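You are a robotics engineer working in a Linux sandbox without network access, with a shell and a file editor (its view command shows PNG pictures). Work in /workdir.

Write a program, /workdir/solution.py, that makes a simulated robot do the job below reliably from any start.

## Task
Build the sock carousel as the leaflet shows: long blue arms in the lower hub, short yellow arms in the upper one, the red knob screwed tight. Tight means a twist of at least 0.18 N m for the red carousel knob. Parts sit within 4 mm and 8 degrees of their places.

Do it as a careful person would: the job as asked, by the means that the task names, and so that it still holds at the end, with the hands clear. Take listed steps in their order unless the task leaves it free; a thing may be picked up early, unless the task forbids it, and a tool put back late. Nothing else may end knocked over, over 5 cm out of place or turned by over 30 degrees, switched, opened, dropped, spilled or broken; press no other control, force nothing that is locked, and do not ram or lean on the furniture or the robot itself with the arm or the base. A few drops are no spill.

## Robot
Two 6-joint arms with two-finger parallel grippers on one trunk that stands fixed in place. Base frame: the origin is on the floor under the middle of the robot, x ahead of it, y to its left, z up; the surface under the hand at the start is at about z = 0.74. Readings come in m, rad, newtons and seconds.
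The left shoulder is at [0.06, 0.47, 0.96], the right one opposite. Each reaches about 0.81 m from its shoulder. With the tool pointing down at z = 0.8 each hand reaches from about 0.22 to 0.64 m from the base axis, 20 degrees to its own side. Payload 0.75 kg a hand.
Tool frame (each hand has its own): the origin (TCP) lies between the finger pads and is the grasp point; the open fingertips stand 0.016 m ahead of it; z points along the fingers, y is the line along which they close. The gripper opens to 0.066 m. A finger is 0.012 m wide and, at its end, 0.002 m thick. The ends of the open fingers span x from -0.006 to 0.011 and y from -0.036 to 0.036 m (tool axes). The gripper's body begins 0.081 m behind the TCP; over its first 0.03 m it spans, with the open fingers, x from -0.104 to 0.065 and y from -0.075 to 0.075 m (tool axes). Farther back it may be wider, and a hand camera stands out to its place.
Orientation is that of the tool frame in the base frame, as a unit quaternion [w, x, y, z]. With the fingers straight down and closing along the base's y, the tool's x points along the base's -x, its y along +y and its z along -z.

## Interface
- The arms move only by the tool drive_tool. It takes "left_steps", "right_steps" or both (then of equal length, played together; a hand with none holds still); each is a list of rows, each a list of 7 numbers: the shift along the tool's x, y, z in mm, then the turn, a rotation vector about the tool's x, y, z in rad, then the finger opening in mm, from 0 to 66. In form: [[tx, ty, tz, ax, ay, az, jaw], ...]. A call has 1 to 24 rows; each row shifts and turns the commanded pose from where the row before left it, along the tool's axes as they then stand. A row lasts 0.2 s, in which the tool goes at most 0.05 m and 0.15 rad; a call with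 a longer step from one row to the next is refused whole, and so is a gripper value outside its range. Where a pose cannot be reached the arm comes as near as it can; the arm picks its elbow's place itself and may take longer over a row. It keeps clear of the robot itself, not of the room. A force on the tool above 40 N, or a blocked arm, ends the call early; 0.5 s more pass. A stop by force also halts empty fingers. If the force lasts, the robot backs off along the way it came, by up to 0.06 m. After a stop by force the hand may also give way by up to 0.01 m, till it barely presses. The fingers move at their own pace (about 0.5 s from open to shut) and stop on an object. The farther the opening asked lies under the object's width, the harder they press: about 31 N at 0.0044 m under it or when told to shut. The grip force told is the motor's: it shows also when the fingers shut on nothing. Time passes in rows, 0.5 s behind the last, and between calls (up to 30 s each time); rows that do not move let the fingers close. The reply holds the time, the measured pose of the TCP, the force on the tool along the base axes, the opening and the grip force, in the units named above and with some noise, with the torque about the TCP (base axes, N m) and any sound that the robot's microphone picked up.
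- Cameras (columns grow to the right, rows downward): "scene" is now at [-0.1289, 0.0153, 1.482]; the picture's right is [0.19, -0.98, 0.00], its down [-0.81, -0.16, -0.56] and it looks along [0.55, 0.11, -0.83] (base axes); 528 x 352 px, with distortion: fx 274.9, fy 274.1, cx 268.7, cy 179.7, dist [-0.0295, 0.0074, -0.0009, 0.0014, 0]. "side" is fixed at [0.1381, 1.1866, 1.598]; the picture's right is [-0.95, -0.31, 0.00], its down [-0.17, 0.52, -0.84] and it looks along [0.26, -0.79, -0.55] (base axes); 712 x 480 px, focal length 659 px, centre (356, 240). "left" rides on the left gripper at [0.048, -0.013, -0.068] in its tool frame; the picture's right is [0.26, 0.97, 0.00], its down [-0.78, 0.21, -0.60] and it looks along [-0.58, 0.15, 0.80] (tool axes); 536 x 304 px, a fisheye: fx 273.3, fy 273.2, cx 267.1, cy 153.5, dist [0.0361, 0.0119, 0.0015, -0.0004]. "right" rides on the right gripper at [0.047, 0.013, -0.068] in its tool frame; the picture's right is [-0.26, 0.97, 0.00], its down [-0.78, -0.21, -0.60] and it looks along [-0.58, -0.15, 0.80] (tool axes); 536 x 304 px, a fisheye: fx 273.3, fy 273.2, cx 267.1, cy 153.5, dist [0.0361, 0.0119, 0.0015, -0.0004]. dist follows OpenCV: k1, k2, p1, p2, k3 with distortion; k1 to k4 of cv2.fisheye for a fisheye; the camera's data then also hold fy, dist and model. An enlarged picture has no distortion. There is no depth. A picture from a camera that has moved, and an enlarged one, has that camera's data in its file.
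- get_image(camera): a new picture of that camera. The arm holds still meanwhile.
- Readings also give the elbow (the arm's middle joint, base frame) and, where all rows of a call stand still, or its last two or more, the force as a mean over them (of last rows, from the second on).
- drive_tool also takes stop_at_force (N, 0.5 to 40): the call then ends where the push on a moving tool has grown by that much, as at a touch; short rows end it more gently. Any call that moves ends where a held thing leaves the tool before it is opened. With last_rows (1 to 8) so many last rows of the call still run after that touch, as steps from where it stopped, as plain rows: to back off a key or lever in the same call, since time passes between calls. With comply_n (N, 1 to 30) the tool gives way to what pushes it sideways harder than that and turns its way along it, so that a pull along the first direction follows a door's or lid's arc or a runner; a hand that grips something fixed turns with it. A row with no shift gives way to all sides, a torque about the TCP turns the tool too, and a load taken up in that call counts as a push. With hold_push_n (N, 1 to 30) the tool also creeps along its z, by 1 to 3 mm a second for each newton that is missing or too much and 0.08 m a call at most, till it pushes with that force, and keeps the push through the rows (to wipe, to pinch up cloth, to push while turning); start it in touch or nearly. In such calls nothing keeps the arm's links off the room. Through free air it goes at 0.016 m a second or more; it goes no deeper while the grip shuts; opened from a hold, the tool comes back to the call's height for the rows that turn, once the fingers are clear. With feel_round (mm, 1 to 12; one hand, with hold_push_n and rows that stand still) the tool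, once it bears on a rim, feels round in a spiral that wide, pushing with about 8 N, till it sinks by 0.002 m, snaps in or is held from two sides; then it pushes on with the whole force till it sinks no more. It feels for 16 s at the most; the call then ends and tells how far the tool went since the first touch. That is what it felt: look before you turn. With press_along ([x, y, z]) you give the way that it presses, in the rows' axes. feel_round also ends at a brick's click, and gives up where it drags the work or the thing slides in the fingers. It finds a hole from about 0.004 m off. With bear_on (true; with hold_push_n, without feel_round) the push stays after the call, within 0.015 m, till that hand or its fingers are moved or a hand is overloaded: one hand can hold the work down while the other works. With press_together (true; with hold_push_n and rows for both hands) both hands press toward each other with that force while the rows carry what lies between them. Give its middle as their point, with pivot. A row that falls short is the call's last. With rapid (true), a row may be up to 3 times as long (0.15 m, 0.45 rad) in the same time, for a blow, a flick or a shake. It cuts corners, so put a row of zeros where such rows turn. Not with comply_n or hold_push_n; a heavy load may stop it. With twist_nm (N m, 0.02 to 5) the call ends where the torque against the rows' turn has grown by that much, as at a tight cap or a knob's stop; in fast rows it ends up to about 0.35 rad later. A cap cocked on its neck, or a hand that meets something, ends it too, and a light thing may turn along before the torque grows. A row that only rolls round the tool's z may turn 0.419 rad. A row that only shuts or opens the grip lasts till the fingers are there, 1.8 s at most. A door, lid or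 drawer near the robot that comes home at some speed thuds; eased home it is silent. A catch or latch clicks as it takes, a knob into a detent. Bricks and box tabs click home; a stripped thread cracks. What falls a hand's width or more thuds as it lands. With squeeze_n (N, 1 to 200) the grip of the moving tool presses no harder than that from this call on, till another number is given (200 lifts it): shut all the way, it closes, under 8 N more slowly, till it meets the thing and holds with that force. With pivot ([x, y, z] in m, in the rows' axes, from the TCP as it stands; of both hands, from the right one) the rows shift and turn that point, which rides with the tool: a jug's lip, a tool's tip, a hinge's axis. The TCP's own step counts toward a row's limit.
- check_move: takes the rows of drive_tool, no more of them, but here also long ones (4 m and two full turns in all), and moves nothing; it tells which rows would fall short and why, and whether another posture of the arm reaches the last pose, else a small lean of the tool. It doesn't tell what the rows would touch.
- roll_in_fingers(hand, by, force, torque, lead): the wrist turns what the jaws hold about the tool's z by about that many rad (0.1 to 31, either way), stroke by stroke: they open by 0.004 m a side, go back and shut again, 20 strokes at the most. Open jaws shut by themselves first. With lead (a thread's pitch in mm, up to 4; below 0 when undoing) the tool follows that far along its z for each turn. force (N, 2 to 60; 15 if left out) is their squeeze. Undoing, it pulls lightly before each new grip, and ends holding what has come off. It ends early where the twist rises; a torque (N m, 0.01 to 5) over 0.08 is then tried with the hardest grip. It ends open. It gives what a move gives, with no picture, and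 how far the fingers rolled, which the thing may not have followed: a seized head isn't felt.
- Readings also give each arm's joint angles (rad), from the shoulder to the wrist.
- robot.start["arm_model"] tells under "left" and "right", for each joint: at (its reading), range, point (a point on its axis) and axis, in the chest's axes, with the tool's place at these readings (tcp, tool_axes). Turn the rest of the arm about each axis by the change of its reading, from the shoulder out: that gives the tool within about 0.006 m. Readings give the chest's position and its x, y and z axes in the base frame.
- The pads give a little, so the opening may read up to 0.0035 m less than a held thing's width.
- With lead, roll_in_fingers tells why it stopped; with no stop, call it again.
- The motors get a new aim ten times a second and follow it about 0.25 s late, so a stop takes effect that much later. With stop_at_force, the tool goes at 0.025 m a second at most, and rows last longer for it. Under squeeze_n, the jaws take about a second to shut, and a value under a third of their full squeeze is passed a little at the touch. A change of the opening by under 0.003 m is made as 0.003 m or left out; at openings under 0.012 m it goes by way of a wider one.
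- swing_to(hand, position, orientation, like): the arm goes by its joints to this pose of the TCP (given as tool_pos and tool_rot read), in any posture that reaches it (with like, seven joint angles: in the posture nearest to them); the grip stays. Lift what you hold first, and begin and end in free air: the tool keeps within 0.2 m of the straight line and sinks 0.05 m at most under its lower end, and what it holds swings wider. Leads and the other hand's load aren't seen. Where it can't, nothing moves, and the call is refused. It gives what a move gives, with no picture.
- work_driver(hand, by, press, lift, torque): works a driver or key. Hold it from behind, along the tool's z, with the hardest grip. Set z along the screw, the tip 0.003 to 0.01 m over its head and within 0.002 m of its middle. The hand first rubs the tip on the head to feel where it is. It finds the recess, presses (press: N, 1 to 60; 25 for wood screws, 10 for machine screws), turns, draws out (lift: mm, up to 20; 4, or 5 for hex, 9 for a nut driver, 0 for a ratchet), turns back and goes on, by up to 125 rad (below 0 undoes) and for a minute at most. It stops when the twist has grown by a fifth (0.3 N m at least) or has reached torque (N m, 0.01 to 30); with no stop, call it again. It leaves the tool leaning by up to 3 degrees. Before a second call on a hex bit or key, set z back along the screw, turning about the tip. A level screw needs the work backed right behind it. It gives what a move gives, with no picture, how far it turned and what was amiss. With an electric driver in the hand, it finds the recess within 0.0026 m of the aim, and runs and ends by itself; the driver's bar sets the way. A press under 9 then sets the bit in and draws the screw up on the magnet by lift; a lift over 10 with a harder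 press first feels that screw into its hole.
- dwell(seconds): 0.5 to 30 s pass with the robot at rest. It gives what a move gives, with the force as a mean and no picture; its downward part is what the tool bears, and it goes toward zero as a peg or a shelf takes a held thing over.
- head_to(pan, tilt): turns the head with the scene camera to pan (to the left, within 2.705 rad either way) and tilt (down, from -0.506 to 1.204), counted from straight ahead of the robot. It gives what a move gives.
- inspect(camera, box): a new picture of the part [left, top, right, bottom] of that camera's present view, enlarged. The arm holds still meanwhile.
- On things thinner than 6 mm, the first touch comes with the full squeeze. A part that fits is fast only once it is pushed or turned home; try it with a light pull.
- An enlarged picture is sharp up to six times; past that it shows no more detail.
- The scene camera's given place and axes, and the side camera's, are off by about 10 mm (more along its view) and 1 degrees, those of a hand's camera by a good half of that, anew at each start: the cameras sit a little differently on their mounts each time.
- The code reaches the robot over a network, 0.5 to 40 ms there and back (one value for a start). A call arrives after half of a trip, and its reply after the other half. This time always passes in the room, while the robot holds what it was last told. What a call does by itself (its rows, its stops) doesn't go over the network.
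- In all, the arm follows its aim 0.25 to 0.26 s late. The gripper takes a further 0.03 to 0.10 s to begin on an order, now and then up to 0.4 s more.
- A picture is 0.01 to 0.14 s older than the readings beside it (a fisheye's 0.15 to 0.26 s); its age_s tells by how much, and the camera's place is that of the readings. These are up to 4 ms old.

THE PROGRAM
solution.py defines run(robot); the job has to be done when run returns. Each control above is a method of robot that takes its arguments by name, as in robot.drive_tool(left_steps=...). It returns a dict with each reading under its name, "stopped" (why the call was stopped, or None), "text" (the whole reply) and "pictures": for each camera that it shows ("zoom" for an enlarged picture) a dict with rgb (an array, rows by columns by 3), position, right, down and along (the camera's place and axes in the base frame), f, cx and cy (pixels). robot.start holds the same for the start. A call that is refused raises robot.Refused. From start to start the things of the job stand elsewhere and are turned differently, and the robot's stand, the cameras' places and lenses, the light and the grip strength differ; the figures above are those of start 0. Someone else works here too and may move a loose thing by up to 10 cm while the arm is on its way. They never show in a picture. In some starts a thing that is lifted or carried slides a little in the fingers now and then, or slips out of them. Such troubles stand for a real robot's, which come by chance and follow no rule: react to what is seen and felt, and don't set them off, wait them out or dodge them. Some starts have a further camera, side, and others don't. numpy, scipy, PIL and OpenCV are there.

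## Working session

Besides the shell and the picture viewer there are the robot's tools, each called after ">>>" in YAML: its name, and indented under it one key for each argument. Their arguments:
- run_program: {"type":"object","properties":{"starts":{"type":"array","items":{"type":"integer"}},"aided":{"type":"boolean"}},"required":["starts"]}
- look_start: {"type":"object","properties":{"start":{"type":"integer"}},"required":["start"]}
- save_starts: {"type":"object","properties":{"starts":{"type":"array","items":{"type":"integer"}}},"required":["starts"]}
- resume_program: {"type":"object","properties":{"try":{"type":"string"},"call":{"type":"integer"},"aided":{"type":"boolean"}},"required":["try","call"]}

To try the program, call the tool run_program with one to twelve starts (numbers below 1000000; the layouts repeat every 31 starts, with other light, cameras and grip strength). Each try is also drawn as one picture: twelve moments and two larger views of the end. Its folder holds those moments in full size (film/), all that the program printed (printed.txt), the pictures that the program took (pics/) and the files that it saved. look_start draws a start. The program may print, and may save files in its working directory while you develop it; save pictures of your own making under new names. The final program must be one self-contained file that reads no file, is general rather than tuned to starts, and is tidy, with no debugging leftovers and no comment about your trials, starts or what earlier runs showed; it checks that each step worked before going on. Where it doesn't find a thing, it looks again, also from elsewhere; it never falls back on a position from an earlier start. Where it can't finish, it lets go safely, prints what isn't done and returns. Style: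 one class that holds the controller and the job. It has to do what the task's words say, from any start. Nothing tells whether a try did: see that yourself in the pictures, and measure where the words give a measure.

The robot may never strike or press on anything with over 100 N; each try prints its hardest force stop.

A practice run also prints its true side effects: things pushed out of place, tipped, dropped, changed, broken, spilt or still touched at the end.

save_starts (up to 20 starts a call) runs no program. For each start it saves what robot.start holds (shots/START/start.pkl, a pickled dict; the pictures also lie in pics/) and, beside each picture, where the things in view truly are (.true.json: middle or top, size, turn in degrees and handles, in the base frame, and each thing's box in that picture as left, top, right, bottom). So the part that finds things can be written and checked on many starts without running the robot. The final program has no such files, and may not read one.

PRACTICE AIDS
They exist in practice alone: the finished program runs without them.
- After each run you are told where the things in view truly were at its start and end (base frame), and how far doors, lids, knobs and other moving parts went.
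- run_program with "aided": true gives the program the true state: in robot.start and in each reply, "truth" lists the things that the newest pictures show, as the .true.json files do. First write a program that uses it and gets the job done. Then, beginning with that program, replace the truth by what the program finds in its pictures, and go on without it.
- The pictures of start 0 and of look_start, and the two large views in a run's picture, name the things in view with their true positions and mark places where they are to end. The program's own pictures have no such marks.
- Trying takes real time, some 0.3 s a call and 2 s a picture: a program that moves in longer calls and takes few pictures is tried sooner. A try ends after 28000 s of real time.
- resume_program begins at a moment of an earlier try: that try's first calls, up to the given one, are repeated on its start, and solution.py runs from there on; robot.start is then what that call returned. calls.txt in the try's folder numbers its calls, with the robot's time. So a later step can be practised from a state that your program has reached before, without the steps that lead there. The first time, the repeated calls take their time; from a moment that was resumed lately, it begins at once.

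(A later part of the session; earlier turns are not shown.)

```bash
cd /workdir; cat src/60_finding.py src/70_handling.py
```

```text
    # ------------------------------------------------------------------------ finding

    def seat_on_floor(self, thing, eye):
        """Slides a thing along the line of sight till it rests on the table, a board or a rack."""
        for _ in range(2):
            points = carry(thing.pose, thing.shape.points)
            drop = (points[:, 2] - self.floor(points)).min()
            if thing.shape.kind == "arm" and thing.pose[2, 2] > 0.9 and any(self.on_rack(thing, board) for board in self.boards):
                drop = thing.pose[2, 3] - TABLE - RAIL_TOP
            ray = points.mean(0) - eye
            thing.pose = at(*-ray * drop / ray[2]) @ thing.pose

    def on_rack(self, arm, board):
        x, y, _ = carry(inv(board.pose) @ arm.pose, [(0, 0, 0), (arm.shape.end, 0, 0)]).T
        return x.min() < 21 and x.max() > 63 and abs(y.mean()) < 100

    def search(self, name, shots, region):
        """The pose in which a thing that is not yet known fits the pictures best."""
        model, known = SHAPES[name], screens_of(self.things + self.boards)
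        masks, found = [unexplained(shot, self.things) for shot in shots], []
        views = [Record(**{**vars(shot), "screens": shot.screens + known}) for shot in shots]
        shifts = np.vstack([grid(9, 3) + (0, 0, z) for z in ((-4, 0, 4) if len(shots) > 1 else (0,))])
        doubts = [spread((8, 8, 2), (0.2, 0.2, 3))] if model.kind in ("board", "foot") else [spread(5, 0.7), spread(5, 8)]
        groups = [slice(None)] + [slice(k, k + 1) for k in range(len(shots)) if len(shots) > 1]
        for group, sign in itertools.product(groups, signs(model)):
            for blob in blobs(shots[group], masks[group], sign, region, sign.count):
                trials = [Record(name=name, shape=model, pose=blob @ pose, fitted=False, task=None, arms={})
                          for pose in sign.poses]
                for trial in trials:
                    if len(shots[group]) == 1 and model.kind != "board":
                        self.seat_on_floor(trial, shots[group][0].pose[:3, 3])
                    scores = slide(trial, views, shifts, 2.5)
                    trial.pose, trial.score = at(*shifts[scores.argmax()]) @ trial.pose, scores.max()
                for trial, doubt in itertools.product(sorted(trials, key=lambda trial: -trial.score)[:4], doubts):
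                    found.append(Record(**vars(trial)))
                    found[-1].merit = merit(found[-1], doubt, views, masks)
                best = max(found, key=lambda trial: trial.merit)
                if best.match > 0.7:
                    break
            if best.match > 0.7:
                break
        best = right_way_round(best, views)
        for shot in shots:
            shot.layers.clear()
        return best

    def area(self, side):
        """Where on the table the things of a side (1 is left, 0 the middle) may be."""
        x, y = PLAN[..., 0] - self.front[0], PLAN[..., 1] - self.front[1]
        return (x > 0) & (x < np.where(np.abs(y) < 290, 400, 440)) & (np.abs(y - 290 * side) < (290 if side else 200))

    def first_look(self):
        """Finds everything roughly with the scene camera."""
        self.things, self.boards, self.sightings = [], [], []
        self.note(self.robot.head_to(pan=self.daring * self.random.normal() / 200, tilt=0.87))
        self.rest()
        self.eye = camera_pose(self.robot.get_image(camera="scene")["pictures"]["scene"])
        shot = self.overview(TABLE_VIEW)
        self.boards = [self.search(hand.name + " board", [shot], self.area(hand.side)) for hand in self.hands]
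        self.find_table_edge(shot)
        self.foot = self.search("foot", [shot], self.area(0))
        self.things = [self.foot]
        for hand in self.hands:
            for name in PARTS[hand.name]:
                self.things.append(self.search(name, [shot], self.area(hand.side)))
        return shot

    def find_table_edge(self, shot):
        middle = np.mean([board.pose[:3, 3] for board in self.boards], 0)
        view = plan_view([shot], [unexplained(shot, [])], "white", TABLE)
        profile = np.median(view[:, np.abs(PLAN[0, :, 1] - middle[1]) < 420], 1)
        rises = np.flatnonzero((profile[3:] - profile[:-3] > 0.07) & (PLAN[3:, 0, 0] < middle[0] - 165))
        self.front = np.array([PLAN[rises[-1] + 1, 0, 0] if len(rises) else middle[0] - 190, middle[1], TABLE])

    def calibrate_all(self, shot):
        """Calibrates both hands on the hubs and the foot, then the scene camera on the same things."""
        foot, marks = self.foot, [self.foot, self.thing("blue hub"), self.thing("yellow hub")]
        rough, key = [mark.pose[:3, 3] for mark in marks], self.foot.shape.key
        foot.place = Record(pose=foot.pose, flat=True)
        for hand, hub in zip(self.hands, marks[1:]):
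            self.calibrate_on(hand, hub)
            for points, span, rise in (key[key[:, 2] < 60], 230, 50), (key[key[:, 2] > 150], 150, 30):
                view = self.look(hand, carry(foot.pose, points), span, heading(hand.shoulder - foot.pose[:3, 3]), rise, 30)
                if view and self.locate(foot, view, 35, doubt=(8, 0.5)) > 0.5:
                    self.record(foot, view)
            self.calibrate()
            foot.pose = foot.place.pose
            self.park(hand)
        for mark in marks:
            mark.pose = mark.place.pose
        shot.pose, shot.doubt = at(*np.mean([mark.pose[:3, 3] for mark in marks] - np.array(rough), 0)) @ shot.pose, (15, 1.5)
        fit(marks, [spread(0.3, 0.1)] * 3, [shot], (20, 14, 10, 6, 4, 3, 2))
        if min(mark.match for mark in marks) < 0.5 - self.daring / 50:
            raise RuntimeError("the hands' cameras and the scene camera disagree")
        self.eye = shot.pose
        self.find_table_edge(shot)

    def thing(self, name):
        return next(thing for thing in self.things if thing.name == name)

    def loose(self, hand):
        return [thing for thing in self.things if thing.name in PARTS[hand.name] and not thing.fitted]

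    def survey(self, hand):
        """Finds the board and the loose parts of a hand's side in pictures from three places."""
        board, loose = self.boards[self.hands.index(hand)], self.loose(hand)
        points = np.vstack([carry(board.pose, board.shape.solids[0].corners)]
                           + [carry(thing.pose, thing.shape.key[:6]) for thing in loose if thing.match > 0.6])
        shots = [self.overview(points, 60)]
        shots += [self.look(hand, points, 300, bearing * hand.side, rise, 40, 170) for bearing, rise in ((180, 85), (90, 50))]
        self.interpret(hand, [shot for shot in shots if shot])
        return shots

    def interpret(self, hand, shots):
        board, loose = self.boards[self.hands.index(hand)], self.loose(hand)
        self.things = [thing for thing in self.things if thing not in loose]
        self.boards.remove(board)
        board = self.search(board.name, shots, self.area(hand.side))
        self.boards.insert(self.hands.index(hand), board)
        shots[0].doubt, flat = (5, 0.1), spread(5, (0.5, 0.5, 3))
        fit([board], [flat], shots, (10, 7, 5, 3, 2))
        shots[0].doubt = (1, 0.05)
        for thing in loose:
            self.things.append(self.search(thing.name, shots, self.area(hand.side)))
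        good = [thing for thing in self.loose(hand) if thing.match > 0.5]
        fit([board, *good], [flat] + [spread(3, 3)] * len(good), shots, (5, 3, 2, 2))

    def examine(self, thing):
        """Finds a loose part afresh in two close pictures; False if it is no longer there."""
        middle, points = carry(thing.pose, thing.shape.middle), carry(thing.pose, thing.shape.key)
        hand = min(self.hands, key=lambda hand: norm(hand.shoulder - middle))
        home, span = heading(hand.shoulder - middle), 110 + 1.2 * thing.shape.radius
        side = home + wrap(heading(thing.pose[:3, 0]) + 90 - home, 180) if thing.shape.kind == "arm" else home
        screens = screens_of([other for other in self.things + self.boards if other is not thing])
        if hand.jaw < 66:
            self.set_jaw(hand, 66)
        shots = [self.look(hand, points, span, bearing + self.daring * self.random.normal(), rise, 25, screens=screens)
                 for bearing, rise in ((side, 42), (home, 88))]
        shots = [shot for shot in shots if shot]
        self.things.remove(thing)
        found = self.search(thing.name, shots, norm(PLAN[..., :2] - middle[:2], axis=2) < 30) if shots else None
        self.things.append(thing)
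        thing.match = found.match if found else 0
        if thing.match > 0.55:
            thing.pose = found.pose
        return thing.match > 0.55

    def views_of_table(self):
        """Sets of pictures that together show the whole table, with the region that each is good for."""
        yield [self.overview(TABLE_VIEW)], self.area(1) | self.area(0) | self.area(-1)
        for hand, y in (self.left, 330), (self.right, -330), (self.left, 110), (self.right, -110):
            middle = self.front + (170, y, 0)
            points = block((-150, 150), (-130, 130), (0,)) + middle
            shots = [self.look(hand, points, 300, bearing * hand.side, rise, 40, 170) for bearing, rise in ((180, 85), (90, 50))]
            self.park(hand)
            if any(shots):
                yield list(filter(None, shots)), (np.abs(PLAN - middle)[..., :2] < 190).all(-1) & (PLAN[..., 0] > self.front[0])

    def find_again(self, thing):
        """Looks for a lost part: in the place it was being fitted to, then all over the table."""
        if not (thing.task and self.confirm(thing)):
            for hand in self.hands:
                self.park(hand)
            for shots, region in self.views_of_table():
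                found = self.search(thing.name, shots, region)
                if found.match > 0.5:
                    thing.pose = found.pose
                    self.things.append(thing)
                    there = self.examine(thing)
                    self.things.remove(thing)
                    if there:
                        break
            else:
                raise RuntimeError("the %s is nowhere to be seen" % thing.name)
        self.lost.remove(thing)
        self.things.append(thing)

    # ------------------------------------------------------------------------ taking and leaving

    def fine(self, hand, pose):
        """The posture for a tool pose if it is one in which the arm can be guided finely."""
        q = inverse(hand, pose, 6)
        return q if q is not None and abs(q[4]) > 14 and q[2] > 24 else None

    def sweep(self, hand, q, goal, cloud, jaw):
        """The least room along a straight move, and the posture at its end."""
        path = self.line(hand, q, goal, 10)
        if path is None:
            return -np.inf, q
        return min(self.clearance(hand, step, cloud, jaw, None, 8) for step in path), path[-1]

    def reach_for(self, hand, thing, grasp, cloud):
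        """How to get to a grasp and lift the thing: the room there is, the opening and the posture before it."""
        tool = thing.pose @ grasp.tool
        q = inverse(hand, tool, 6)
        if q is None or self.line(hand, q, at(z=45) @ tool, 15) is None:
            return None
        own = carry(thing.pose, thing.shape.points)
        both = np.vstack([cloud, own])
        for jaw in sorted({min(66, grasp.width + spare) for spare in (20, 13)}, reverse=True):
            room = self.clearance(hand, q, cloud, jaw, None, 8)
            if room < 0.3 or self.clearance(hand, q, own, jaw, None, 8) < 0.5:
                continue
            for back in at(z=42) @ tool, tool @ at(z=-50), at(z=35) @ tool @ at(z=-30), tool @ at(z=-75):
                way, above = self.sweep(hand, q, back, both, jaw)
                if way > 0.5 and self.clearance(hand, above, both, jaw, None, 8) > 6:
                    return Record(grasp=grasp, room=room, jaw=jaw, above=above, q=q)
        return None

    def choose_grasp(self, hand, thing, later):
        """The best way to take a thing, given what each grasp will cost later; None if there is none."""
        cloud, options = self.obstacles(hand, [thing], None if self.other(hand).held else self.park_posture(self.other(hand))), []
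        for grasp in grasps(thing.shape):
            q = inverse(hand, thing.pose @ grasp.tool, 6)
            if q is not None and self.clearance(hand, q, cloud[:1], grasp.width, None, 8) > 0.3:
                options.append((later(hand, grasp) + strain(q) / 2 + self.daring * self.random.random(), grasp))
        best, least = None, np.inf
        for cost, grasp in sorted(options, key=lambda option: option[0]):
            if cost >= least:
                break
            plan = self.reach_for(hand, thing, grasp, cloud)
            if plan and cost + 60 / plan.room < least + 7.5:
                best, least = plan, cost + 60 / plan.room - 7.5
                best.cost = least
        return best

    def approach(self, hand, tool, via):
        """Brings the empty hand from a place before a pose to it; gives how far it stays off."""
        tip = np.array([0.0, 0, 10])
        back = unit(via - tool[:3, 3])
        self.glide(hand, at(*back * 22) @ tool)
        for rest in 17, 8, 0:
            miss = self.creep(hand, tip, carry(tool, tip) + back * rest)
            if norm(miss) > 1.5:
                miss = self.creep(hand, tip, carry(tool, tip) + back * (rest - 1))
            if norm(miss) > 5:
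                break
        return norm(carry(tool, tip) - carry(hand.pose, tip))

    def glance(self, hand, thing):
        """Looks whether a thing is still where the hand is about to take it, and refines its pose."""
        shot = self.snap(hand, carry(thing.pose, thing.shape.key))
        shot.screens += screens_of([other for other in self.things + self.boards if other is not thing])
        shot.doubt, seen = (0.2, 0.05), Record(shape=thing.shape, pose=thing.pose)
        if self.locate(seen, shot, 8, doubt=((2, 2, 0.03), (0.03, 0.03, 1))) > 0.5 and norm((seen.pose - thing.pose)[:3, 3]) < 7:
            self.set_pose(thing, seen.pose)
        elif seen.score < -8 and self.daring < 10:
            raise RuntimeError("the %s is no longer in its place" % thing.name)

    def set_pose(self, thing, pose):
        thing.pose = pose
        for hand in self.hands:
            if hand.held is thing:
                hand.grip = inv(hand.pose) @ pose

    def take(self, hand, thing, plan, squeeze=200):
        """Closes the hand on a thing."""
        self.set_jaw(hand, max(plan.jaw, 40))
        self.travel(hand, plan.above)
        self.glance(hand, thing)
        hand.jaw = plan.jaw
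        tool = thing.pose @ plan.grasp.tool
        if self.approach(hand, tool, tool[:3, 3] + (forward(hand, plan.above) - forward(hand, plan.q))[:3, 3]) < 4:
            self.set_jaw(hand, 0, squeeze)
            if abs(hand.width - plan.grasp.width + 1.2) < 3:
                hand.held, hand.grip = thing, gripped(inv(hand.pose) @ thing.pose, plan.grasp, thing.shape)
                hand.span, hand.grasp = hand.width, plan.grasp
                return
            self.set_jaw(hand, plan.jaw)
        self.glide(hand, forward(hand, plan.above))
        raise RuntimeError("the %s was missed" % thing.name)

    def pivots(self, hand):
        """The poses that a held thing takes if it turns between the pads, and the doubt that the pads leave."""
        grip = gripped(hand.grip, hand.grasp, hand.held.shape)
        pads = at(2, 0, 8)
        poses = [hand.pose @ pads @ ry(turn) @ inv(pads) @ grip for turn in (0, -3, 3, -6, 6, -10, 10, -15, 15, -21, 21)]
        return poses, spread((2, 0.03, 2), (0.1, 3, 0.1), inv(pads) @ grip)

    def measure_grip(self, hand):
        """Looks how a round part lies in the fingers; an arm shows too little of itself for that."""
        held = hand.held
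        if held.shape.kind != "arm":
            shot = self.snap(hand, carry(held.pose, held.shape.key))
            shot.doubt, seen = (0.05, 0.02), Record(shape=held.shape, pose=held.pose)
            fit([seen], [spread(2, 2)], [shot], (24, 18, 12, 8, 5, 3, 2))
            if seen.match > 0.5:
                self.set_pose(held, seen.pose)

    def relax(self, hand):
        """Takes the strain out of an arm whose hand is held by something."""
        self.shift(hand, forward(hand, self.lead(hand, hand.q, 0))[:3, 3] - forward(hand, hand.aim)[:3, 3])

    def let_go(self, hand, spare=11):
        """Opens the hand and takes it away."""
        hand.held = None
        self.set_jaw(hand, min(66, hand.width + spare))
        self.withdraw(hand)

    def withdraw(self, hand):
        """Takes the open hand away from a thing by the way that has most room."""
        cloud, tool = self.obstacles(hand), hand.pose
        level = unit(tool[:3, 2] * (1, 1, 0))
        goals = [tool @ at(z=-50), at(z=45) @ tool, at(z=25) @ tool @ at(z=-35), at(*(15 * UP - 50 * level)) @ tool,
                 tool @ at(z=-25), at(z=25) @ tool]
        ways = [self.sweep(hand, hand.q, goal, cloud, hand.jaw) for goal in goals]
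        rooms = [min(room, 5) + self.clearance(hand, end, cloud, 0, None, 15) / 5 - 0.1 * k for k, (room, end) in enumerate(ways)]
        self.glide(hand, goals[int(np.argmax(rooms))])

    def free_spots(self, hand, thing):
        """Poses in which a thing would rest freely on the table or a board, the best first."""
        spots = block(self.front[0] + np.arange(50, 330, 20), np.arange(-540, 541, 20), (0,))
        reach = norm((spots - hand.shoulder)[:, :2], axis=1)
        merits = (np.minimum(norm((spots - self.foot.pose[:3, 3])[:, :2], axis=1), 280) / 2
                  + np.minimum(spots[:, 0] - self.front[0], 110) / 2 - np.abs(reach - 400) / 4)
        spots, merits = spots[reach < 600], merits[reach < 600]
        taken = self.obstacles(hand, other=self.park_posture(self.other(hand)))
        tree, found = cKDTree(taken[(taken[:, 2] > TABLE + BOARD_TOP + 7) & (taken[:, 2] < TABLE + 250), :2]), []
        for roll, bearing in itertools.product((0, 90, -90, 180), range(0, 360, 30)):
            rest = rz(bearing) @ rx(roll) @ at(*-thing.shape.middle)
            if (rest @ inv(hand.grip))[2, 2] < 0.05:
                points = (spots[:, None] + carry(rest, thing.shape.key[::3]) * (1.1, 1.1, 1)).reshape(-1, 3)
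                room = tree.query(points[:, :2], distance_upper_bound=45)[0].reshape(len(spots), -1).min(1)
                levels = (self.floor(points) + 100 * (points[:, 0] < self.front[0] + 25)).reshape(len(spots), -1)
                rest = at(z=-carry(rest, thing.shape.corners)[:, 2].min()) @ rest
                found += [(merits[k] + min(room[k], 45) - 200 * (roll != 0), at(*spots[k, :2], levels[k, 0]) @ rest)
                          for k in np.flatnonzero((room > 10) & (np.ptp(levels, axis=1) == 0))]
        return [pose for _, pose in sorted(found, key=lambda option: -option[0])]

    def put_down(self, hand):
        """Sets what a hand holds on a free spot."""
        thing, cloud = hand.held, self.obstacles(hand, other=self.park_posture(self.other(hand)))
        for pose in self.free_spots(hand, thing)[::1 + self.daring // 5]:
            q = self.fine(hand, pose @ inv(hand.grip))
            if q is not None and strain(q) < 20 + self.daring and self.clearance(hand, q, cloud, hand.width, None, 8) > 0.5:
                room, above = self.sweep(hand, q, at(z=50) @ forward(hand, q), cloud, min(66, hand.width + 11))
                if room > 2:
                    self.travel(hand, above)
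                    self.glide(hand, at(z=12) @ forward(hand, q))
                    self.sink(hand, thing.shape.middle, [5, 4, 3, 3], False)
                    self.relax(hand)
                    return self.let_go(hand)
        raise RuntimeError("no place to put the %s down" % thing.name)

    # ------------------------------------------------------------------------ fetching

    def takeovers(self, grip, width, wanted):
        """Those of the wanted grasps, with their costs, that leave room for a hand which holds the thing."""
        points = carry(inv(grip), hand_points(width + 11))
        return ((cost, grasp) for cost, grasp in wanted
                if room_round(hand_bodies(min(66, grasp.width + 20)), carry(inv(grasp.tool), points), 12) > 10)

    def wanted(self, hand, model, later):
        """The grasps that suit what a hand is to do later, the best first."""
        costs = [(later(hand, grasp), grasp) for grasp in grasps(model)]
        return sorted((option for option in costs if option[0] < np.inf), key=lambda option: option[0])

    def plan_fetch(self, thing, later):
        """Which hand takes a thing and how, and whether it has to hand it over; None if there is no way."""
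        hands = sorted(self.hands, key=lambda hand: norm(hand.shoulder - carry(thing.pose, thing.shape.middle)))
        for hand in hands:
            plan = self.choose_grasp(hand, thing, later)
            if plan:
                return Record(**vars(plan), hand=hand, last=hand, final=plan.grasp)
        for hand in hands:
            wanted, found = self.wanted(self.other(hand), thing.shape, later), {}

            def passing(_, grasp):
                key = grasp.style if thing.shape.kind == "arm" else id(grasp)
                if key not in found:
                    found[key] = next(self.takeovers(inv(grasp.tool), grasp.width, wanted[:120]), (np.inf, None))
                grasp.final = found[key][1]
                return 40 + found[key][0] + abs(grasp.lean) / 5

            plan = self.choose_grasp(hand, thing, passing)
            if plan:
                return Record(**vars(plan), hand=hand, last=self.other(hand), final=plan.grasp.final)
        return None

    def fetch(self, thing, later):
        """Picks a loose part up; gives the hand that then holds it in a way that suits what comes later."""
        if not self.examine(thing):
            self.miss(thing, "is not where it was")
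        plan = self.plan_fetch(thing, later)
        if plan is None:
            raise RuntimeError("the %s cannot be taken" % thing.name)
        self.take(plan.hand, thing, plan)
        self.glide(plan.hand, at(z=45) @ plan.hand.pose, free=False)
        self.measure_grip(plan.hand)
        if plan.last is not plan.hand:
            self.hand_over(plan.hand, plan.last, later)
        return plan.last

    def meeting(self, giver, taker, later):
        """The posture in which a hand best offers its part to the other one."""
        thing, options = giver.held, []
        wanted = list(itertools.islice(self.takeovers(giver.grip, giver.width, self.wanted(taker, thing.shape, later)), 10))
        places = block(self.front[0] + np.array([70, 140]), (-150, -60, 60, 170), (930, 1040))
        for place, bearing, lean, roll in itertools.product(places, (-15, 20, 55, 90), (35, 65, 95), range(0, 360, 30)):
            tool = at(*place) @ rz(-bearing * giver.side) @ ry(180 - lean) @ rz(roll)
            q = inverse(giver, tool, 10)
            for cost, grasp in wanted if q is not None else ():
                other = self.fine(taker, tool @ giver.grip @ grasp.tool)
                if other is not None:
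                    options.append((cost + strain(other) + strain(q) / 2 + place[2] / 20, q, grasp))
        own = self.obstacles(giver, other=self.park_posture(taker))
        for _, q, grasp in sorted(options, key=lambda option: option[0]):
            if self.room(giver, q, own) > 30:
                offered = Record(shape=thing.shape, pose=forward(giver, q) @ giver.grip)
                plan = self.reach_for(taker, offered, grasp, self.obstacles(taker, [thing], q))
                if plan and plan.room > 7.5:
                    return q
        raise RuntimeError("the %s cannot be handed over" % thing.name)

    def hand_over(self, giver, taker, later):
        thing = giver.held
        self.travel(giver, self.meeting(giver, taker, later))
        self.measure_grip(giver)
        shot = self.look(taker, carry(thing.pose, thing.shape.key), 190, heading(taker.shoulder - thing.pose[:3, 3]), 25, 20,
                         screens=self.screens(giver))
        seen = Record(shape=thing.shape, pose=thing.pose)
        if shot:
            poses, doubt = self.pivots(giver)
            believed, shot.doubt = shot.pose, (2, 0.1)
            register([seen], [[pose] for pose in poses], [shot])
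            fit([seen], [doubt], [shot], (10, 7, 5, 3, 2))
            if seen.match > 0.5:
                self.set_pose(thing, believed @ inv(shot.pose) @ seen.pose)
        plan = self.choose_grasp(taker, thing, later)
        if plan is None:
            raise RuntimeError("the %s cannot be taken over" % thing.name)
        self.take(taker, thing, plan)
        self.let_go(giver, 16)
        self.measure_grip(taker)
        self.park(giver)
```

```bash
cd /workdir; cat src/75_placing.py
```

```text
    # ------------------------------------------------------------------------ fitting a part

    def stack(self):
        """The foot and the round parts that are on its rod, from below."""
        return [self.thing(name) for name in SEATS if any(thing.name == name and thing.fitted for thing in self.things)]

    def restack(self, work):
        """Makes all that is built follow one of its parts."""
        base = work.pose[:3, 3] - SEATS[work.name] * UP
        for part in self.stack():
            part.pose = placed(part.pose, base + SEATS[part.name] * UP)
            for k, arm in part.arms.items():
                arm.pose = slot_pose(part.pose, k)

    def built(self, *but):
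        return screens_of([thing for thing in self.things if thing.fitted and thing not in but])

    def watch(self, hand, task, side, unlike):
        """Takes the other hand's camera to where it sees a task from a new side, out of the working hand's way."""
        viewer = self.other(hand)
        bearing = heading(viewer.shoulder - task.work.pose[:3, 3]) + 35 * side + self.daring * self.random.normal()
        self.set_jaw(viewer, 66)
        for span in 190, 300:
            q = self.viewpoint(viewer, task.points(), span, bearing, task.rise, extra=self.arm_points(hand, task.way.low),
                               screens=self.screens(hand) + self.built(task.work), unlike=unlike)
            if q is not None:
                return self.travel(viewer, q)
        raise RuntimeError("no place from which to watch")

    def view(self, hand, task):
        shot = self.snap(self.other(hand), task.points())
        shot.doubt, shot.screens = (3, 0.3), shot.screens + self.built(task.work)
        return shot

    def observe(self, hand, task, shots, steady=False):
        """Measures the held part against the work, which may be taken as steady; False if one does not show."""
        part, work = (Record(shape=thing.shape, pose=thing.pose) for thing in (hand.held, task.work))
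        poses, doubt = self.pivots(hand)
        register([part, work], [[pose, work.pose] for pose in poses], shots, 14, 0.1 if steady else 0.02)
        upright = task.work is self.foot
        if not steady:
            shifts = block(*[np.arange(-12, 13, 2)] * 3) if len(shots) > 1 else across(shots[0], work, 12)
            work.pose = best_move(work, shots, shifts, (0,) if upright else (0, -4, 4, -9, 9), [part])
        fit([part, work], [doubt, spread(0.05 if steady else 4, 0.1 if upright else (1, 1, 4))], shots, (12, 8, 5, 3, 2, 2))
        if min(part.match, work.match) < 0.45:
            return False
        self.set_pose(hand.held, part.pose)
        task.work.pose = work.pose
        self.restack(task.work)
        return True

    def align(self, hand, task, side):
        """Brings the tip of the held part to just above its goal, as seen from two sides."""
        part, shots = hand.held, []
        for _ in range(4):
            self.watch(hand, task, side, shots)
            side = -side
            if not self.observe(hand, task, shots + [self.view(hand, task)]):
                shots = []
                continue
            turn = np.degrees(norm(gap(part.pose, task.goal())[3:]))
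            if shots and turn < 3:
                for height in 6, 4, 3, 2.2, 1.5:
                    miss = self.creep(hand, carry(hand.grip, task.tip), carry(task.goal(), task.tip) + height * UP)
                    if height < 5 and norm(miss[:2]) < 0.6:
                        break
                return True
            if turn > 1:
                self.glide(hand, at(z=20) @ task.goal() @ inv(hand.grip), 4)
            self.creep(hand, carry(hand.grip, task.tip), carry(task.goal(), task.tip) + 11 * UP)
            shots = [self.view(hand, task)]
        return False

    def depth(self, hand, task):
        """Looks how far the held part has gone into its place."""
        if not self.observe(hand, task, [self.view(hand, task)], True):
            return -np.inf
        return (carry(task.goal(), task.tip) - carry(hand.held.pose, task.tip))[2]

    def sink(self, hand, tip, steps, wiggle=True, aim=None):
        """Lowers the held part by steps, feeling round where it catches; False if it is held up."""
        point = carry(hand.grip, tip)
        aim = carry(hand.pose, point) if aim is None else aim
        for step in steps:
            here = carry(hand.pose, point)
            aim, lag = np.r_[(aim[:2] + here[:2]) / 2, here[2] - step], max(2.2, 0.4 * step)
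            self.creep(hand, point, aim)
            circle = np.vstack([np.zeros(3), ring(2.5, 0, 4), carry(rz(45), ring(4, 0, 4)), np.zeros(3)])
            for sideways in np.diff(circle, axis=0) if wiggle else ():
                if carry(hand.pose, point)[2] - aim[2] < lag:
                    break
                self.shift(hand, sideways, 2)
            if carry(hand.pose, point)[2] - aim[2] >= lag:
                return False
        return True

    def enter(self, hand, task):
        """Takes the held part to the work and so far into its place that it cannot get out sideways."""
        part = hand.held
        self.travel(hand, task.way.q)
        part.task = task
        for side in 1, -1, 1:
            if self.align(hand, task, side * task.side) and task.start(part.pose[2, 3] - task.goal()[2, 3]):
                return
            self.lift_clear(hand)
            self.measure_grip(hand)
        raise RuntimeError("the %s does not go in" % part.name)

    def lift_clear(self, hand):
        part = hand.held
        self.glide(hand, at(z=max(part.task.goal()[2, 3] + 25 - part.pose[2, 3], 3)) @ hand.pose, 8, False)

    def height_of(self, part, task, shot):
        """How far above its place a picture shows a part, or None; brings the turn of a hub up to date."""
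        base, place, arm = task.base, task.place(), part.shape.kind == "arm"
        turns = range(-8, 9, 4) if arm else range(-36, 36, 6) if part.shape.kind == "hub" else (0,)
        spins = [base.pose @ rz(turn) @ inv(base.pose) for turn in turns]
        pair = seen, below = Record(shape=part.shape, pose=place), Record(shape=base.shape, pose=base.pose)
        shot.doubt, shot.screens = (3, 0.3), shot.screens + self.built(base)
        register(pair, [[at(z=z) @ spin @ place, spin @ base.pose if arm else base.pose]
                        for spin in spins for z in (0, 5, 10)], [shot])
        fit(pair, [spread((0.1, 0.1, 3), (1, 1, 3)), spread(0.05, (0.2, 0.2, 3))], [shot], (10, 7, 5, 3, 2))
        if min(seen.match, below.match + 0.15) < 0.5:
            return None
        part.pose = placed(seen.pose, place[:3, 3])
        base.pose = placed(below.pose, base.pose[:3, 3])
        return (seen.pose - place)[2, 3] - (below.pose - base.pose)[2, 3]

    def confirm(self, part):
        """Looks whether a part sits in the place it was meant for, and then counts it as fitted."""
        task, part.task = part.task, None
        base, viewer, place = task.base, self.other(task.hand), task.place()
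        points = np.vstack([carry(place, part.shape.key), carry(base.pose, base.shape.key)])
        points = points[points[:, 2] < place[2, 3] + part.shape.height + 1]
        for hand, rise in (viewer, 28), (task.hand, 35), (viewer, 50):
            if hand.jaw < 66:
                self.set_jaw(hand, 66)
            shot = self.look(hand, points, 220, heading(hand.shoulder - base.pose[:3, 3]), rise,
                             screens=self.screens(self.other(hand)) + self.built(base))
            height = shot and self.height_of(part, task, shot)
            if height is not None and abs(height) < 3:
                part.fitted = True
                if part.shape.kind == "arm":
                    base.arms[task.way.slot] = part
                self.restack(base)
                return True
        return False

    # ------------------------------------------------------------------------ the round parts

    def way_down(self, hand, grip, jaw, seat):
        """The best posture from which to lower a round part along the rod, and how far above its seat it has to go free."""
        loose = [thing for thing in self.things if not thing.fitted]
        cloud, best = self.obstacles(hand, loose, self.park_posture(self.other(hand))), Record(cost=np.inf)
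        for bearing in range(0, 360, 15):
            top, bottom = (placed(rz(bearing), self.foot.pose[:3, 3] + z * UP) @ inv(grip) for z in (ROD_TOP + 25, seat))
            q = self.fine(hand, top)
            if q is None or strain(q) > best.cost:
                continue
            for fall in range(0, max(ROD_TOP - seat - 30, 1), 6):
                low = self.fine(hand, at(z=fall) @ bottom)
                if low is not None and self.clearance(hand, low, cloud, jaw, None, 8) > 4:
                    cost = fall / 2 + strain(q) + strain(low) / 2 + np.abs(low - q).max() / 10
                    if cost < best.cost and self.line(hand, q, at(z=fall) @ bottom, 20):
                        best = Record(cost=cost, q=q, fall=fall, low=low)
                    break
        return best

    def onto_rod(self, part, steps):
        """Fetches a round part and slides it on the rod's end; gives the hand that still holds it."""
        seat, costs = SEATS[part.name], {}

        def later(hand, grasp):
            if (hand.name, grasp.style) not in costs:
                costs[hand.name, grasp.style] = self.way_down(hand, inv(grasp.tool), min(66, grasp.width + 10), seat).cost
            return costs[hand.name, grasp.style]

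        def upright(height):
            return placed(swing_onto(part.pose[:3, 2], UP) @ part.pose, carry(self.foot.pose, height * UP))

        def start(above):
            return self.sink(hand, np.zeros(3), [above + 3, *steps], aim=upright(ROD_TOP)[:3, 3])

        hand = self.fetch(part, later)
        way = self.way_down(hand, hand.grip, min(66, hand.width + 11), seat)
        if way.cost == np.inf:
            raise RuntimeError("the %s is held the wrong way" % part.name)
        self.enter(hand, Record(
            hand=hand, way=way, work=self.foot, base=self.stack()[-1], tip=np.zeros(3), start=start, side=1, rise=10,
            goal=lambda: upright(ROD_TOP), place=lambda: upright(seat),
            points=lambda: carry(self.foot.pose, lathe((25, ROD_TOP - 35), (25, ROD_TOP + 50)))))
        return hand

    def add_round(self, name):
        """Slides a round part down the rod to its seat."""
        part = self.thing(name)
        if part.fitted:
            return
        hand = self.onto_rod(part, [7, 7, 7])
        depth = part.pose[2, 3] - part.task.place()[2, 3] - part.task.way.fall - 5
        count = int(depth / 16) + 1
        if self.sink(hand, np.zeros(3), [depth / count] * count):
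            self.sink(hand, np.zeros(3), [5], False)
        part.pose = part.task.place()
        self.let_go(hand)
        if not self.confirm(part):
            self.miss(part, "is not on its seat")

    def screw_knob(self):
        """Puts the knob on the thread and turns it tight."""
        knob = self.thing("knob")
        hand = self.onto_rod(knob, [])
        self.sink(hand, np.zeros(3), [2, 2, 2], False)
        hand.held = None
        for _ in range(5):
            self.note(self.robot.roll_in_fingers(hand=hand.name, by=31, force=15, torque=TWIST, lead=PITCH))
            if self.reply["stopped"] or "twist" in self.reply["text"]:
                break
        self.swing(hand, hand.q)
        hand.jaw = hand.width
        knob.pose = knob.task.place()
        self.let_go(hand)
        if not self.confirm(knob):
            self.miss(knob, "is not on its seat")

    # ------------------------------------------------------------------------ the foot

    def foot_place(self):
        """The best place, within easy reach of both hands, to which the foot can slide freely."""
        here = self.foot.pose[:2, 3]
        others = np.vstack([carry(thing.pose, thing.shape.points) for thing in self.things + self.boards if thing is not self.foot])
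        tree = cKDTree(others[:, :2])
        places = np.vstack([here, block(self.front[0] + np.arange(82, 200, 8), np.arange(-60, 200, 8), (0,))[:, :2]])
        room = tree.query(np.linspace(here, places, 12))[0]
        reach = [norm(places - hand.shoulder[:2], axis=1) for hand in self.hands]
        costs = (np.maximum(reach[0] - 515, 0) + np.maximum(reach[1] - 640, 0) + norm(places - here, axis=1) / 20
                 + np.maximum(130 - room[-1], 0) / 3 + 15 * (norm(places - here, axis=1) > 0))
        return places[np.argmin(costs + 1000 * (room.min(0) < min(90, room[0, 0] - 1)))]

    def slide_foot(self):
        foot = self.foot
        self.find_foot()
        shift = np.r_[self.foot_place() - foot.pose[:2, 3], 0]
        if norm(shift) < 12:
            return

        def later(hand, grasp):
            q = self.fine(hand, at(*shift) @ foot.pose @ grasp.tool)
            return np.inf if q is None else abs(q[3]) / 10 + abs(grasp.lean - 65) / 5 + grasp.place / 15

        plans = [(hand, self.choose_grasp(hand, foot, later)) for hand in self.hands]
        hand, plan = min(plans, key=lambda option: option[1].cost if option[1] else np.inf)
        if plan is None:
            raise RuntimeError("the foot cannot be taken")
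        self.take(hand, foot, plan, 20)
        goal = at(*shift) @ hand.pose
        self.glide(hand, at(z=4) @ goal, 6, False)
        self.shift(hand, (goal[:3, 3] - hand.pose[:3, 3]) * (1, 1, 0))
        self.relax(hand)
        foot.pose = at(*foot.pose[:2, 3], TABLE)
        self.let_go(hand, 20)
        self.park(hand)
        self.find_foot()

    def find_foot(self, least=0):
        """Looks with the scene camera whether the foot stands more than a least distance off its place."""
        foot = self.foot
        shot = self.overview(carry(foot.pose, foot.shape.key), 25)
        shot.screens = shot.screens + self.built(foot)
        seen = Record(shape=foot.shape, pose=at(*foot.pose[:2, 3], TABLE))
        if self.locate(seen, shot, 25, doubt=((8, 8, 1), 0.1)) < 0.45:
            loose = [thing for thing in self.things if not thing.fitted]
            known, self.things = self.things, loose
            seen = self.search("foot", [self.overview(TABLE_VIEW)], self.area(0))
            self.things = known
        if seen.match > 0.4 and norm((seen.pose - foot.pose)[:3, 3]) > least:
            foot.pose = seen.pose
            self.restack(foot)

    def clear_knob(self):
        """Moves the knob away if the arms would come to hang over it."""
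        knob = self.thing("knob")
        if norm((knob.pose - self.foot.pose)[:2, 3]) < 200:
            self.put_down(self.fetch(knob, lambda hand, grasp: 0))
```

```bash
cd /workdir; cat src/80_arms.py src/90_job.py; cat dev.py t16.py t19.py
```

```text
    # ------------------------------------------------------------------------ the arms

    def ways_in(self, hand, grip, hub, headings):
        """For each heading at which an arm with this grip can be put into a hub: the cost and the postures."""
        core = np.vstack([carry(part.pose, part.shape.points) for part in self.stack()])
        ways, room = [], None
        for bearing in headings:
            tool = slot_pose(placed(rz(bearing), hub.pose[:3, 3]), 0) @ inv(grip)
            q, low = self.fine(hand, at(z=TENON + 25) @ tool), self.fine(hand, tool)
            if q is not None and low is not None and np.abs(q - low).max() < 25:
                room = room or room_round(hand_bodies(18), carry(inv(tool), core), 12)
                if room < 3:
                    return []
                ways.append(Record(cost=strain(q) + strain(low) / 2 + 90 / room, heading=bearing, q=q, low=low))
        return ways

    def way_in(self, hand, grip, hub, turning):
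        """The best way to a free slot, if need be after turning the hub."""
        slots = {k: heading(slot_pose(hub.pose, k)[:3, 0]) for k in range(5) if k not in hub.arms}
        ways = self.ways_in(hand, grip, hub, [*slots.values(), *range(0, 360 * (turning and bool(hub.arms)), 20)])
        for way in ways:
            way.slot = min(slots, key=lambda k: abs(wrap(way.heading - slots[k])))
            way.turn = wrap(way.heading - slots[way.slot])
            way.cost += (25 + abs(way.turn) / 15) * (abs(way.turn) > 1e-6)
        return min(ways, key=lambda way: way.cost, default=Record(cost=np.inf, turn=0))

    def stroke(self, hand, hub, turn):
        """The best path for a fingertip that turns a hub by one of its arms, or None."""
        axis, best = hub.pose[:3, 3], None
        home, way = heading(axis - hand.shoulder), np.sign(turn)
        other = self.other(hand)
        cloud = self.obstacles(hand, hub.arms.values(), other.q if other.held else self.park_posture(other))
        own = np.vstack([carry(arm.pose, arm.shape.points) for arm in hub.arms.values()])
        for arm, lean, roll in itertools.product(hub.arms.values(), (0, 20, 35, 50), (0, 180)):
            radius, first = arm.shape.end - 5, heading(arm.pose[:3, 0])
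            tool = rz(home) @ ry(180 - lean) @ rz(roll) @ at(-2.5, 0, -16)
            facing = np.radians(first + turn - home)
            girth = 3.7 + 6.5 * abs(np.sin(facing)) + 3 * abs(np.cos(facing))
            bearings = np.linspace(first - 20 * way, first + turn - np.degrees(girth / radius) * way, int(abs(turn) / 5) + 6)
            poses = [at(*carry(at(*axis) @ rz(bearing), (radius, 0, 23))) @ tool for bearing in bearings]
            path = [self.fine(hand, pose) for pose in (at(z=35) @ poses[0], *poses, at(z=35) @ poses[-1])]
            if all(q is not None for q in path) and np.abs(np.diff(path, axis=0)).max() < 25:
                cost = np.mean([strain(q) for q in path]) + lean / 3 + roll / 60
                if ((best is None or cost < best.cost) and self.clearance(hand, path[1], own, 0, None, 8) > 5
                        and all(self.clearance(hand, q, cloud, 0, None, 15) > 10 for q in path)):
                    best = Record(cost=cost, hand=hand, path=path)
        return best

    def turn_hub(self, hub, turn):
        """Turns a hub by about so many degrees, or by a part of that if no more can be reached."""
        for turn in turn, turn / 2, turn - 360 * np.sign(turn), turn / 4:
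            strokes = [self.stroke(hand, hub, turn) for hand in self.hands if not hand.held]
            if any(strokes):
                break
        else:
            raise RuntimeError("the hub cannot be turned")
        stroke = min(filter(None, strokes), key=lambda stroke: stroke.cost)
        hand = stroke.hand
        self.park(self.other(hand))
        self.set_jaw(hand, 0)
        self.travel(hand, stroke.path[0])
        self.glide(hand, forward(hand, stroke.path[1]))
        self.follow(hand, stroke.path[2:-1], False)
        self.follow(hand, stroke.path[-3:-2], False)
        self.glide(hand, at(z=35) @ hand.pose)
        hub.pose = hub.pose @ rz(turn)
        self.restack(hub)
        self.find_turn(hand, hub)

    def find_turn(self, hand, hub):
        """Measures how a hub is turned, by its arms."""
        self.set_jaw(hand, 66)
        arms, points = list(hub.arms.values()), carry(hub.pose, ring(hub.arms[min(hub.arms)].shape.end, 28, 8))
        shots = [self.look(hand, points, 270, heading(hand.shoulder - hub.pose[:3, 3]), 55, 20), self.overview(points, 20)]
        shots, first, best = [shot for shot in shots if shot], hub.pose, (-np.inf, hub.pose)
        for shot in shots:
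            shot.doubt = (3, 0.2)
        for turn in range(-180, 180, 2):
            hub.pose = first @ rz(turn)
            self.restack(hub)
            score = sum(sum(slide(thing, [shot], grid(6, 3), 4) for thing in (hub, *arms)).max() for shot in shots)
            best = max(best, (score - abs(turn) / 1000, hub.pose), key=lambda option: option[0])
        hub.pose = best[1]
        self.restack(hub)
        fit([hub, *arms], [spread(2, (1, 1, 3))] * (len(arms) + 1), shots, (16, 12, 8, 5, 3, 2))
        turns = [heading((inv(slot_pose(hub.pose, k)) @ arm.pose)[:3, 0]) for k, arm in hub.arms.items()]
        hub.pose = placed(hub.pose @ rz(np.mean(turns)), first[:3, 3])
        self.restack(hub)

    def buried(self, arm):
        """Whether another loose part lies over an arm."""
        own = carry(arm.pose, arm.shape.points)
        tree = cKDTree(own[:, :2])
        for other in self.things:
            if other is not arm and not other.fitted:
                points = carry(other.pose, other.shape.points)
                apart, nearest = tree.query(points[:, :2])
                if (apart < 4).any() and np.mean((points[:, 2] - own[nearest, 2])[apart < 4]) > 0:
                    return True
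        return False

    def add_arm(self, hub, count):
        """Puts one more arm into a hub, unless it has so many."""
        if len(hub.arms) >= count:
            return
        costs = {}

        def later(hand, grasp):
            key = hand.name, grasp.style, hub.pose.tobytes()
            if key not in costs:
                costs[key] = np.inf if grasp.style[0] else self.way_in(hand, inv(grasp.tool), hub, True).cost + 0.3 * grasp.place
            return costs[key]

        arms = [thing for thing in self.things if thing.name == hub.name.replace("hub", "arm") and not thing.fitted]
        arms.sort(key=lambda arm: 1000 * self.buried(arm) + 100 * (arm.pose[2, 2] < 0.7) + 20 * self.daring * self.random.random()
                  + min(norm((carry(arm.pose, arm.shape.middle) - hub.pose[:3, 3])[:2]), 400))
        arm, plan = next(((arm, plan) for arm in arms for plan in [self.plan_fetch(arm, later)] if plan), (arms[0], None))
        for _ in range(3):
            turn = self.way_in(plan.last, inv(plan.final.tool), hub, True).turn if plan else 0
            if turn:
                self.turn_hub(hub, turn)
        self.insert(self.fetch(arm, later), hub)

    def insert(self, hand, hub):
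        """Puts the arm in a hand into a free slot."""
        arm = hand.held
        way = self.way_in(hand, hand.grip, hub, False)
        if way.cost == np.inf:
            self.turn_hub(hub, self.way_in(hand, hand.grip, hub, True).turn or 36)
            way = self.way_in(hand, hand.grip, hub, False)
        if way.cost == np.inf:
            raise RuntimeError("no free slot is within reach")

        def start(above):
            self.sink(hand, task.tip, [above + 2, 4], False, carry(task.goal(), task.tip))
            return self.depth(hand, task) > 3

        home = heading(self.other(hand).shoulder - hub.pose[:3, 3])
        task = Record(
            hand=hand, way=way, work=hub, base=hub, tip=-TENON * UP, start=start, rise=25,
            side=np.sign(wrap(way.heading - home, 180)) or 1,
            goal=lambda: slot_pose(hub.pose, way.slot) @ at(0.6, 0, TENON), place=lambda: slot_pose(hub.pose, way.slot),
            points=lambda: np.vstack([carry(hub.pose, hub.shape.key[::4]),
                                      carry(arm.pose, np.vstack([block((-6, 6), (-4, 4), (-20, -10, 10)), (70, 0, 5)]))]))
        self.enter(hand, task)
        for _ in range(3):
            rest = TENON + 2 - (carry(task.goal(), task.tip) - carry(arm.pose, task.tip))[2]
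            count = int(rest / 5) + 1
            self.sink(hand, task.tip, [rest / count] * count, rest < 12 or self.daring > 0)
            if self.depth(hand, task) > TENON - 2:
                break
        else:
            raise RuntimeError("the %s does not go down" % arm.name)
        self.relax(hand)
        self.let_go(hand)
        if not self.confirm(arm):
            self.miss(arm, "is not in its slot")

    def line_up(self):
        """Turns the yellow arms over the blue ones."""
        lower, upper = self.thing("blue hub"), self.thing("yellow hub")
        for _ in range(5):
            self.park(self.right)
            for hub in lower, upper:
                self.find_turn(self.left, hub)
            turn = wrap(heading(lower.pose[:3, 0]) - heading(upper.pose[:3, 0]), 72)
            if abs(turn) < 2.5:
                return
            self.turn_hub(upper, turn)

    # ------------------------------------------------------------------------ the job

    def recover(self):
        """Gets both hands empty and clear, and finds what was lost or has moved."""
        for hand in self.hands:
            self.swing(hand, hand.q)
        for hand in self.hands:
            shared = hand.held and hand.held in (self.foot, self.other(hand).held)
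            if shared or not hand.held and self.room(hand, hand.q, self.obstacles(hand)) < 10:
                self.let_go(hand)
        for hand in self.hands:
            if hand.held:
                if hand.held.task:
                    self.lift_clear(hand)
                hand.held.task = None
                self.put_down(hand)
        for hand in self.hands:
            self.park(hand)
            self.set_jaw(hand, 66)
        if self.foot and self.foot.fitted:
            self.find_foot(7)
            for hub in self.stack():
                if hub.arms:
                    self.find_turn(self.left, hub)
        while self.lost:
            self.find_again(self.lost[0])

    def persist(self, step, *arguments):
        """Does a step; after a setback it tidies up and tries again, each time with more varied choices."""
        for attempt in range(ATTEMPTS):
            self.daring = 5 * attempt
            try:
                if attempt:
                    self.recover()
                return step(*arguments)
            except (RuntimeError, self.robot.Refused) as trouble:
                print("Setback: %s." % trouble)
        raise RuntimeError("too many setbacks")

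    def prepare(self):
        for hand in self.hands:
            self.swing(hand, hand.q)
        for hand in self.hands:
            self.park(hand)
        self.calibrate_all(self.first_look())
        for hand in self.hands:
            self.survey(hand)
            self.park(hand)
        self.foot.fitted = True

    def steps(self):
        yield self.prepare,
        yield self.slide_foot,
        yield self.clear_knob,
        for name in "post", "blue hub", "spool", "yellow hub":
            yield self.add_round, name
            for count in range(1, 6) if name.endswith("hub") else ():
                yield self.add_arm, self.thing(name), count
        yield self.add_round, "cover"
        yield self.line_up,
        yield self.screw_knob,
"dev wrapper: logging, picture saving"
import sys,time,pickle,os,traceback; sys.path.insert(0,'/workdir')
from core import *
import core
np.set_printoptions(precision=2,suppress=True,linewidth=170)
_f=None
def log(*a):
    global _f
    if _f is None: _f=open('log.txt','a')
    print(*a,file=_f,flush=True)
class Spy:
    def __init__(s,robot): s._r=robot; s.start=robot.start; s.Refused=robot.Refused; s.n=0; s.truth={}; s.real=0; s.t0=time.time(); s.keep(robot.start); s.last_pic=None
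    def keep(s,r):
        if r.get('truth') : s.last_truth=r['truth']
    def __getattr__(s,name):
        f=getattr(s._r,name)
        def call(**k):
            t=time.time(); s.n+=1
            try: r=f(**k)
            except Exception as e: log(' refused',name,str(e)[:150]); raise
            s.real+=time.time()-t; s.keep(r)
            if name=='inspect': s.last_pic=r['pictures']['zoom']
            if r.get('stopped'): log('STOP',name,r['stopped'])
            txt=[l for l in r['text'].split('\n') if not l.startswith(('time','left_','right_','chest','head pan','zoom','truth')) and 'joints allow' not in l]
            if txt and name!='inspect' and name!='get_image': log('TEXT',s.n,name,' | '.join(txt)[:400])
            return r
        return call
def draw(things,shot,im=None,col=(0,255,0)):
    if im is None: im=shot.rgb[...,::-1].astype(np.uint8).copy()
    for t in things:
        e=outline(t,shot,[o for o in things if o is not t],4)
        for u in pixels(shot,carry(t.pose,e.points)): cv2.circle(im,tuple(np.round(u).astype(int)),0,col,-1)
    return im
def pack(shot): return dict(rgb=shot.rgb.astype(np.uint8),f=shot.f,centre=shot.centre,pose=shot.pose,hand=getattr(getattr(shot,'hand',None),'name',None),read=getattr(shot,'read',None))
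def unpack(d):
    s=shot_from(dict(rgb=d['rgb'],f=d['f'],cx=d['centre'][0]+.5,cy=d['centre'][1]+.5),d['pose']); s.name=d['hand']; s.read=d['read']; return s
NAMES={'carousel foot':'foot','white carousel post':'post','blue hub':'blue hub','yellow hub':'yellow hub','long blue peg arm':'blue arm','short yellow peg arm':'yellow arm','white flanged spool':'spool','teal hub cover':'cover'}
def from_truth(ts):
    out=[]
    for t in ts:
        if t['name'] not in NAMES: continue
        n=NAMES[t['name']]; S=SHAPES[n]
        out.append(Record(name=n,shape=S,truth=t,pose=at(*np.array(t['centre'])*1000)@rz(t['yaw'])@(rx(t['tilt']) if t['tilt']>45 else np.eye(4))@at(*-S.middle)))
    return out
from exp import *
core.print=print
def load(run,k):
    b,_=pickle.load(open(f'runs/{run}/cp_{k}.pkl','rb'))
    for t in b.things+b.boards+b.lost: t.shape=SHAPES[t.name]
    return b
if __name__=='__main__':
    b=load('022_start2',16)
    print(b.foot.pose[:3,3],b.front)
    c=b.thing('cover'); print(c.pose[:3,3],angle(c.pose[:3,2],UP))
    for h in b.hands:
        for st in sorted({g.style for g in grasps(c.shape)}):
            gs=[g for g in grasps(c.shape) if g.style==st]
            w=b.way_down(h,inv(gs[0].tool),66,199)
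            cloud=b.obstacles(h,[c],b.park_posture(b.other(h)))
            ok=[g for g in gs if inverse(h,c.pose@g.tool,6) is not None]
            print(h.name,st,'%.0f'%w.cost,len(ok),sum(b.reach_for(h,c,g,cloud) is not None for g in ok))
"replay surveys"
from t16 import *
import resource,glob,re
def truth(run):
    return from_truth(tru.things(int(run.split('start')[1])%31))
def replay(run):
    b=load(run,0); T=truth(run); out=[]; t0=time.process_time()
    for t in b.things: t.fitted=t.name=='foot'
    for h in b.hands:
        D=pickle.load(open(f'/workdir/runs/{run}/survey_{h.name}.pkl','rb')); shots=[unpack(d) for d in D]
        for s,d in zip(shots,D): s.screens=d['screens']
        CarouselBuilder.search=CarouselBuilder.search; b.__class__=CarouselBuilder; b.interpret(h,shots)
        pairs=[]
        for t in b.loose(h):
            c=carry(t.pose,t.shape.middle); U=[u for u in T if u.name==t.name]
            u=min(U,key=lambda u:norm(np.array(u.truth['centre'])*1000-c),default=None)
            if u and norm(c-np.array(u.truth['centre'])*1000)<25: pairs.append((t,u,c-np.array(u.truth['centre'])*1000))
            elif t.match<.7 or t.name!='knob' or t.pose[2,2]<.9: out.append('%s? %s m%.2f tilt %.0f'%(t.name,c.round(),t.match,angle(t.pose[:3,2],UP)))
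        d=np.median([p[2] for p in pairs],0)
        for t,u,e in pairs:
            dy=wrap(heading(t.pose[:3,0])-u.truth['yaw'])*(t.shape.kind=='arm'); dt=angle(t.pose[:3,2],UP)-u.truth['tilt']
            if norm(e-d)>3.5 or abs(dy)>8 or abs(dt)>8 or t.match<.65: out.append('%s %s e%.0f dy%.0f dt%.0f m%.2f'%(t.name,u.truth['centre'],norm(e-d),dy,dt,t.match))
    print(run,'%.0fs %dMB'%(time.process_time()-t0,resource.getrusage(0).ru_maxrss//1024),'; '.join(out),flush=True)
    pickle.dump((b,0),open(f'runs/{run}/cp_new.pkl','wb'))
for r in sys.argv[1:]: replay(r)
```

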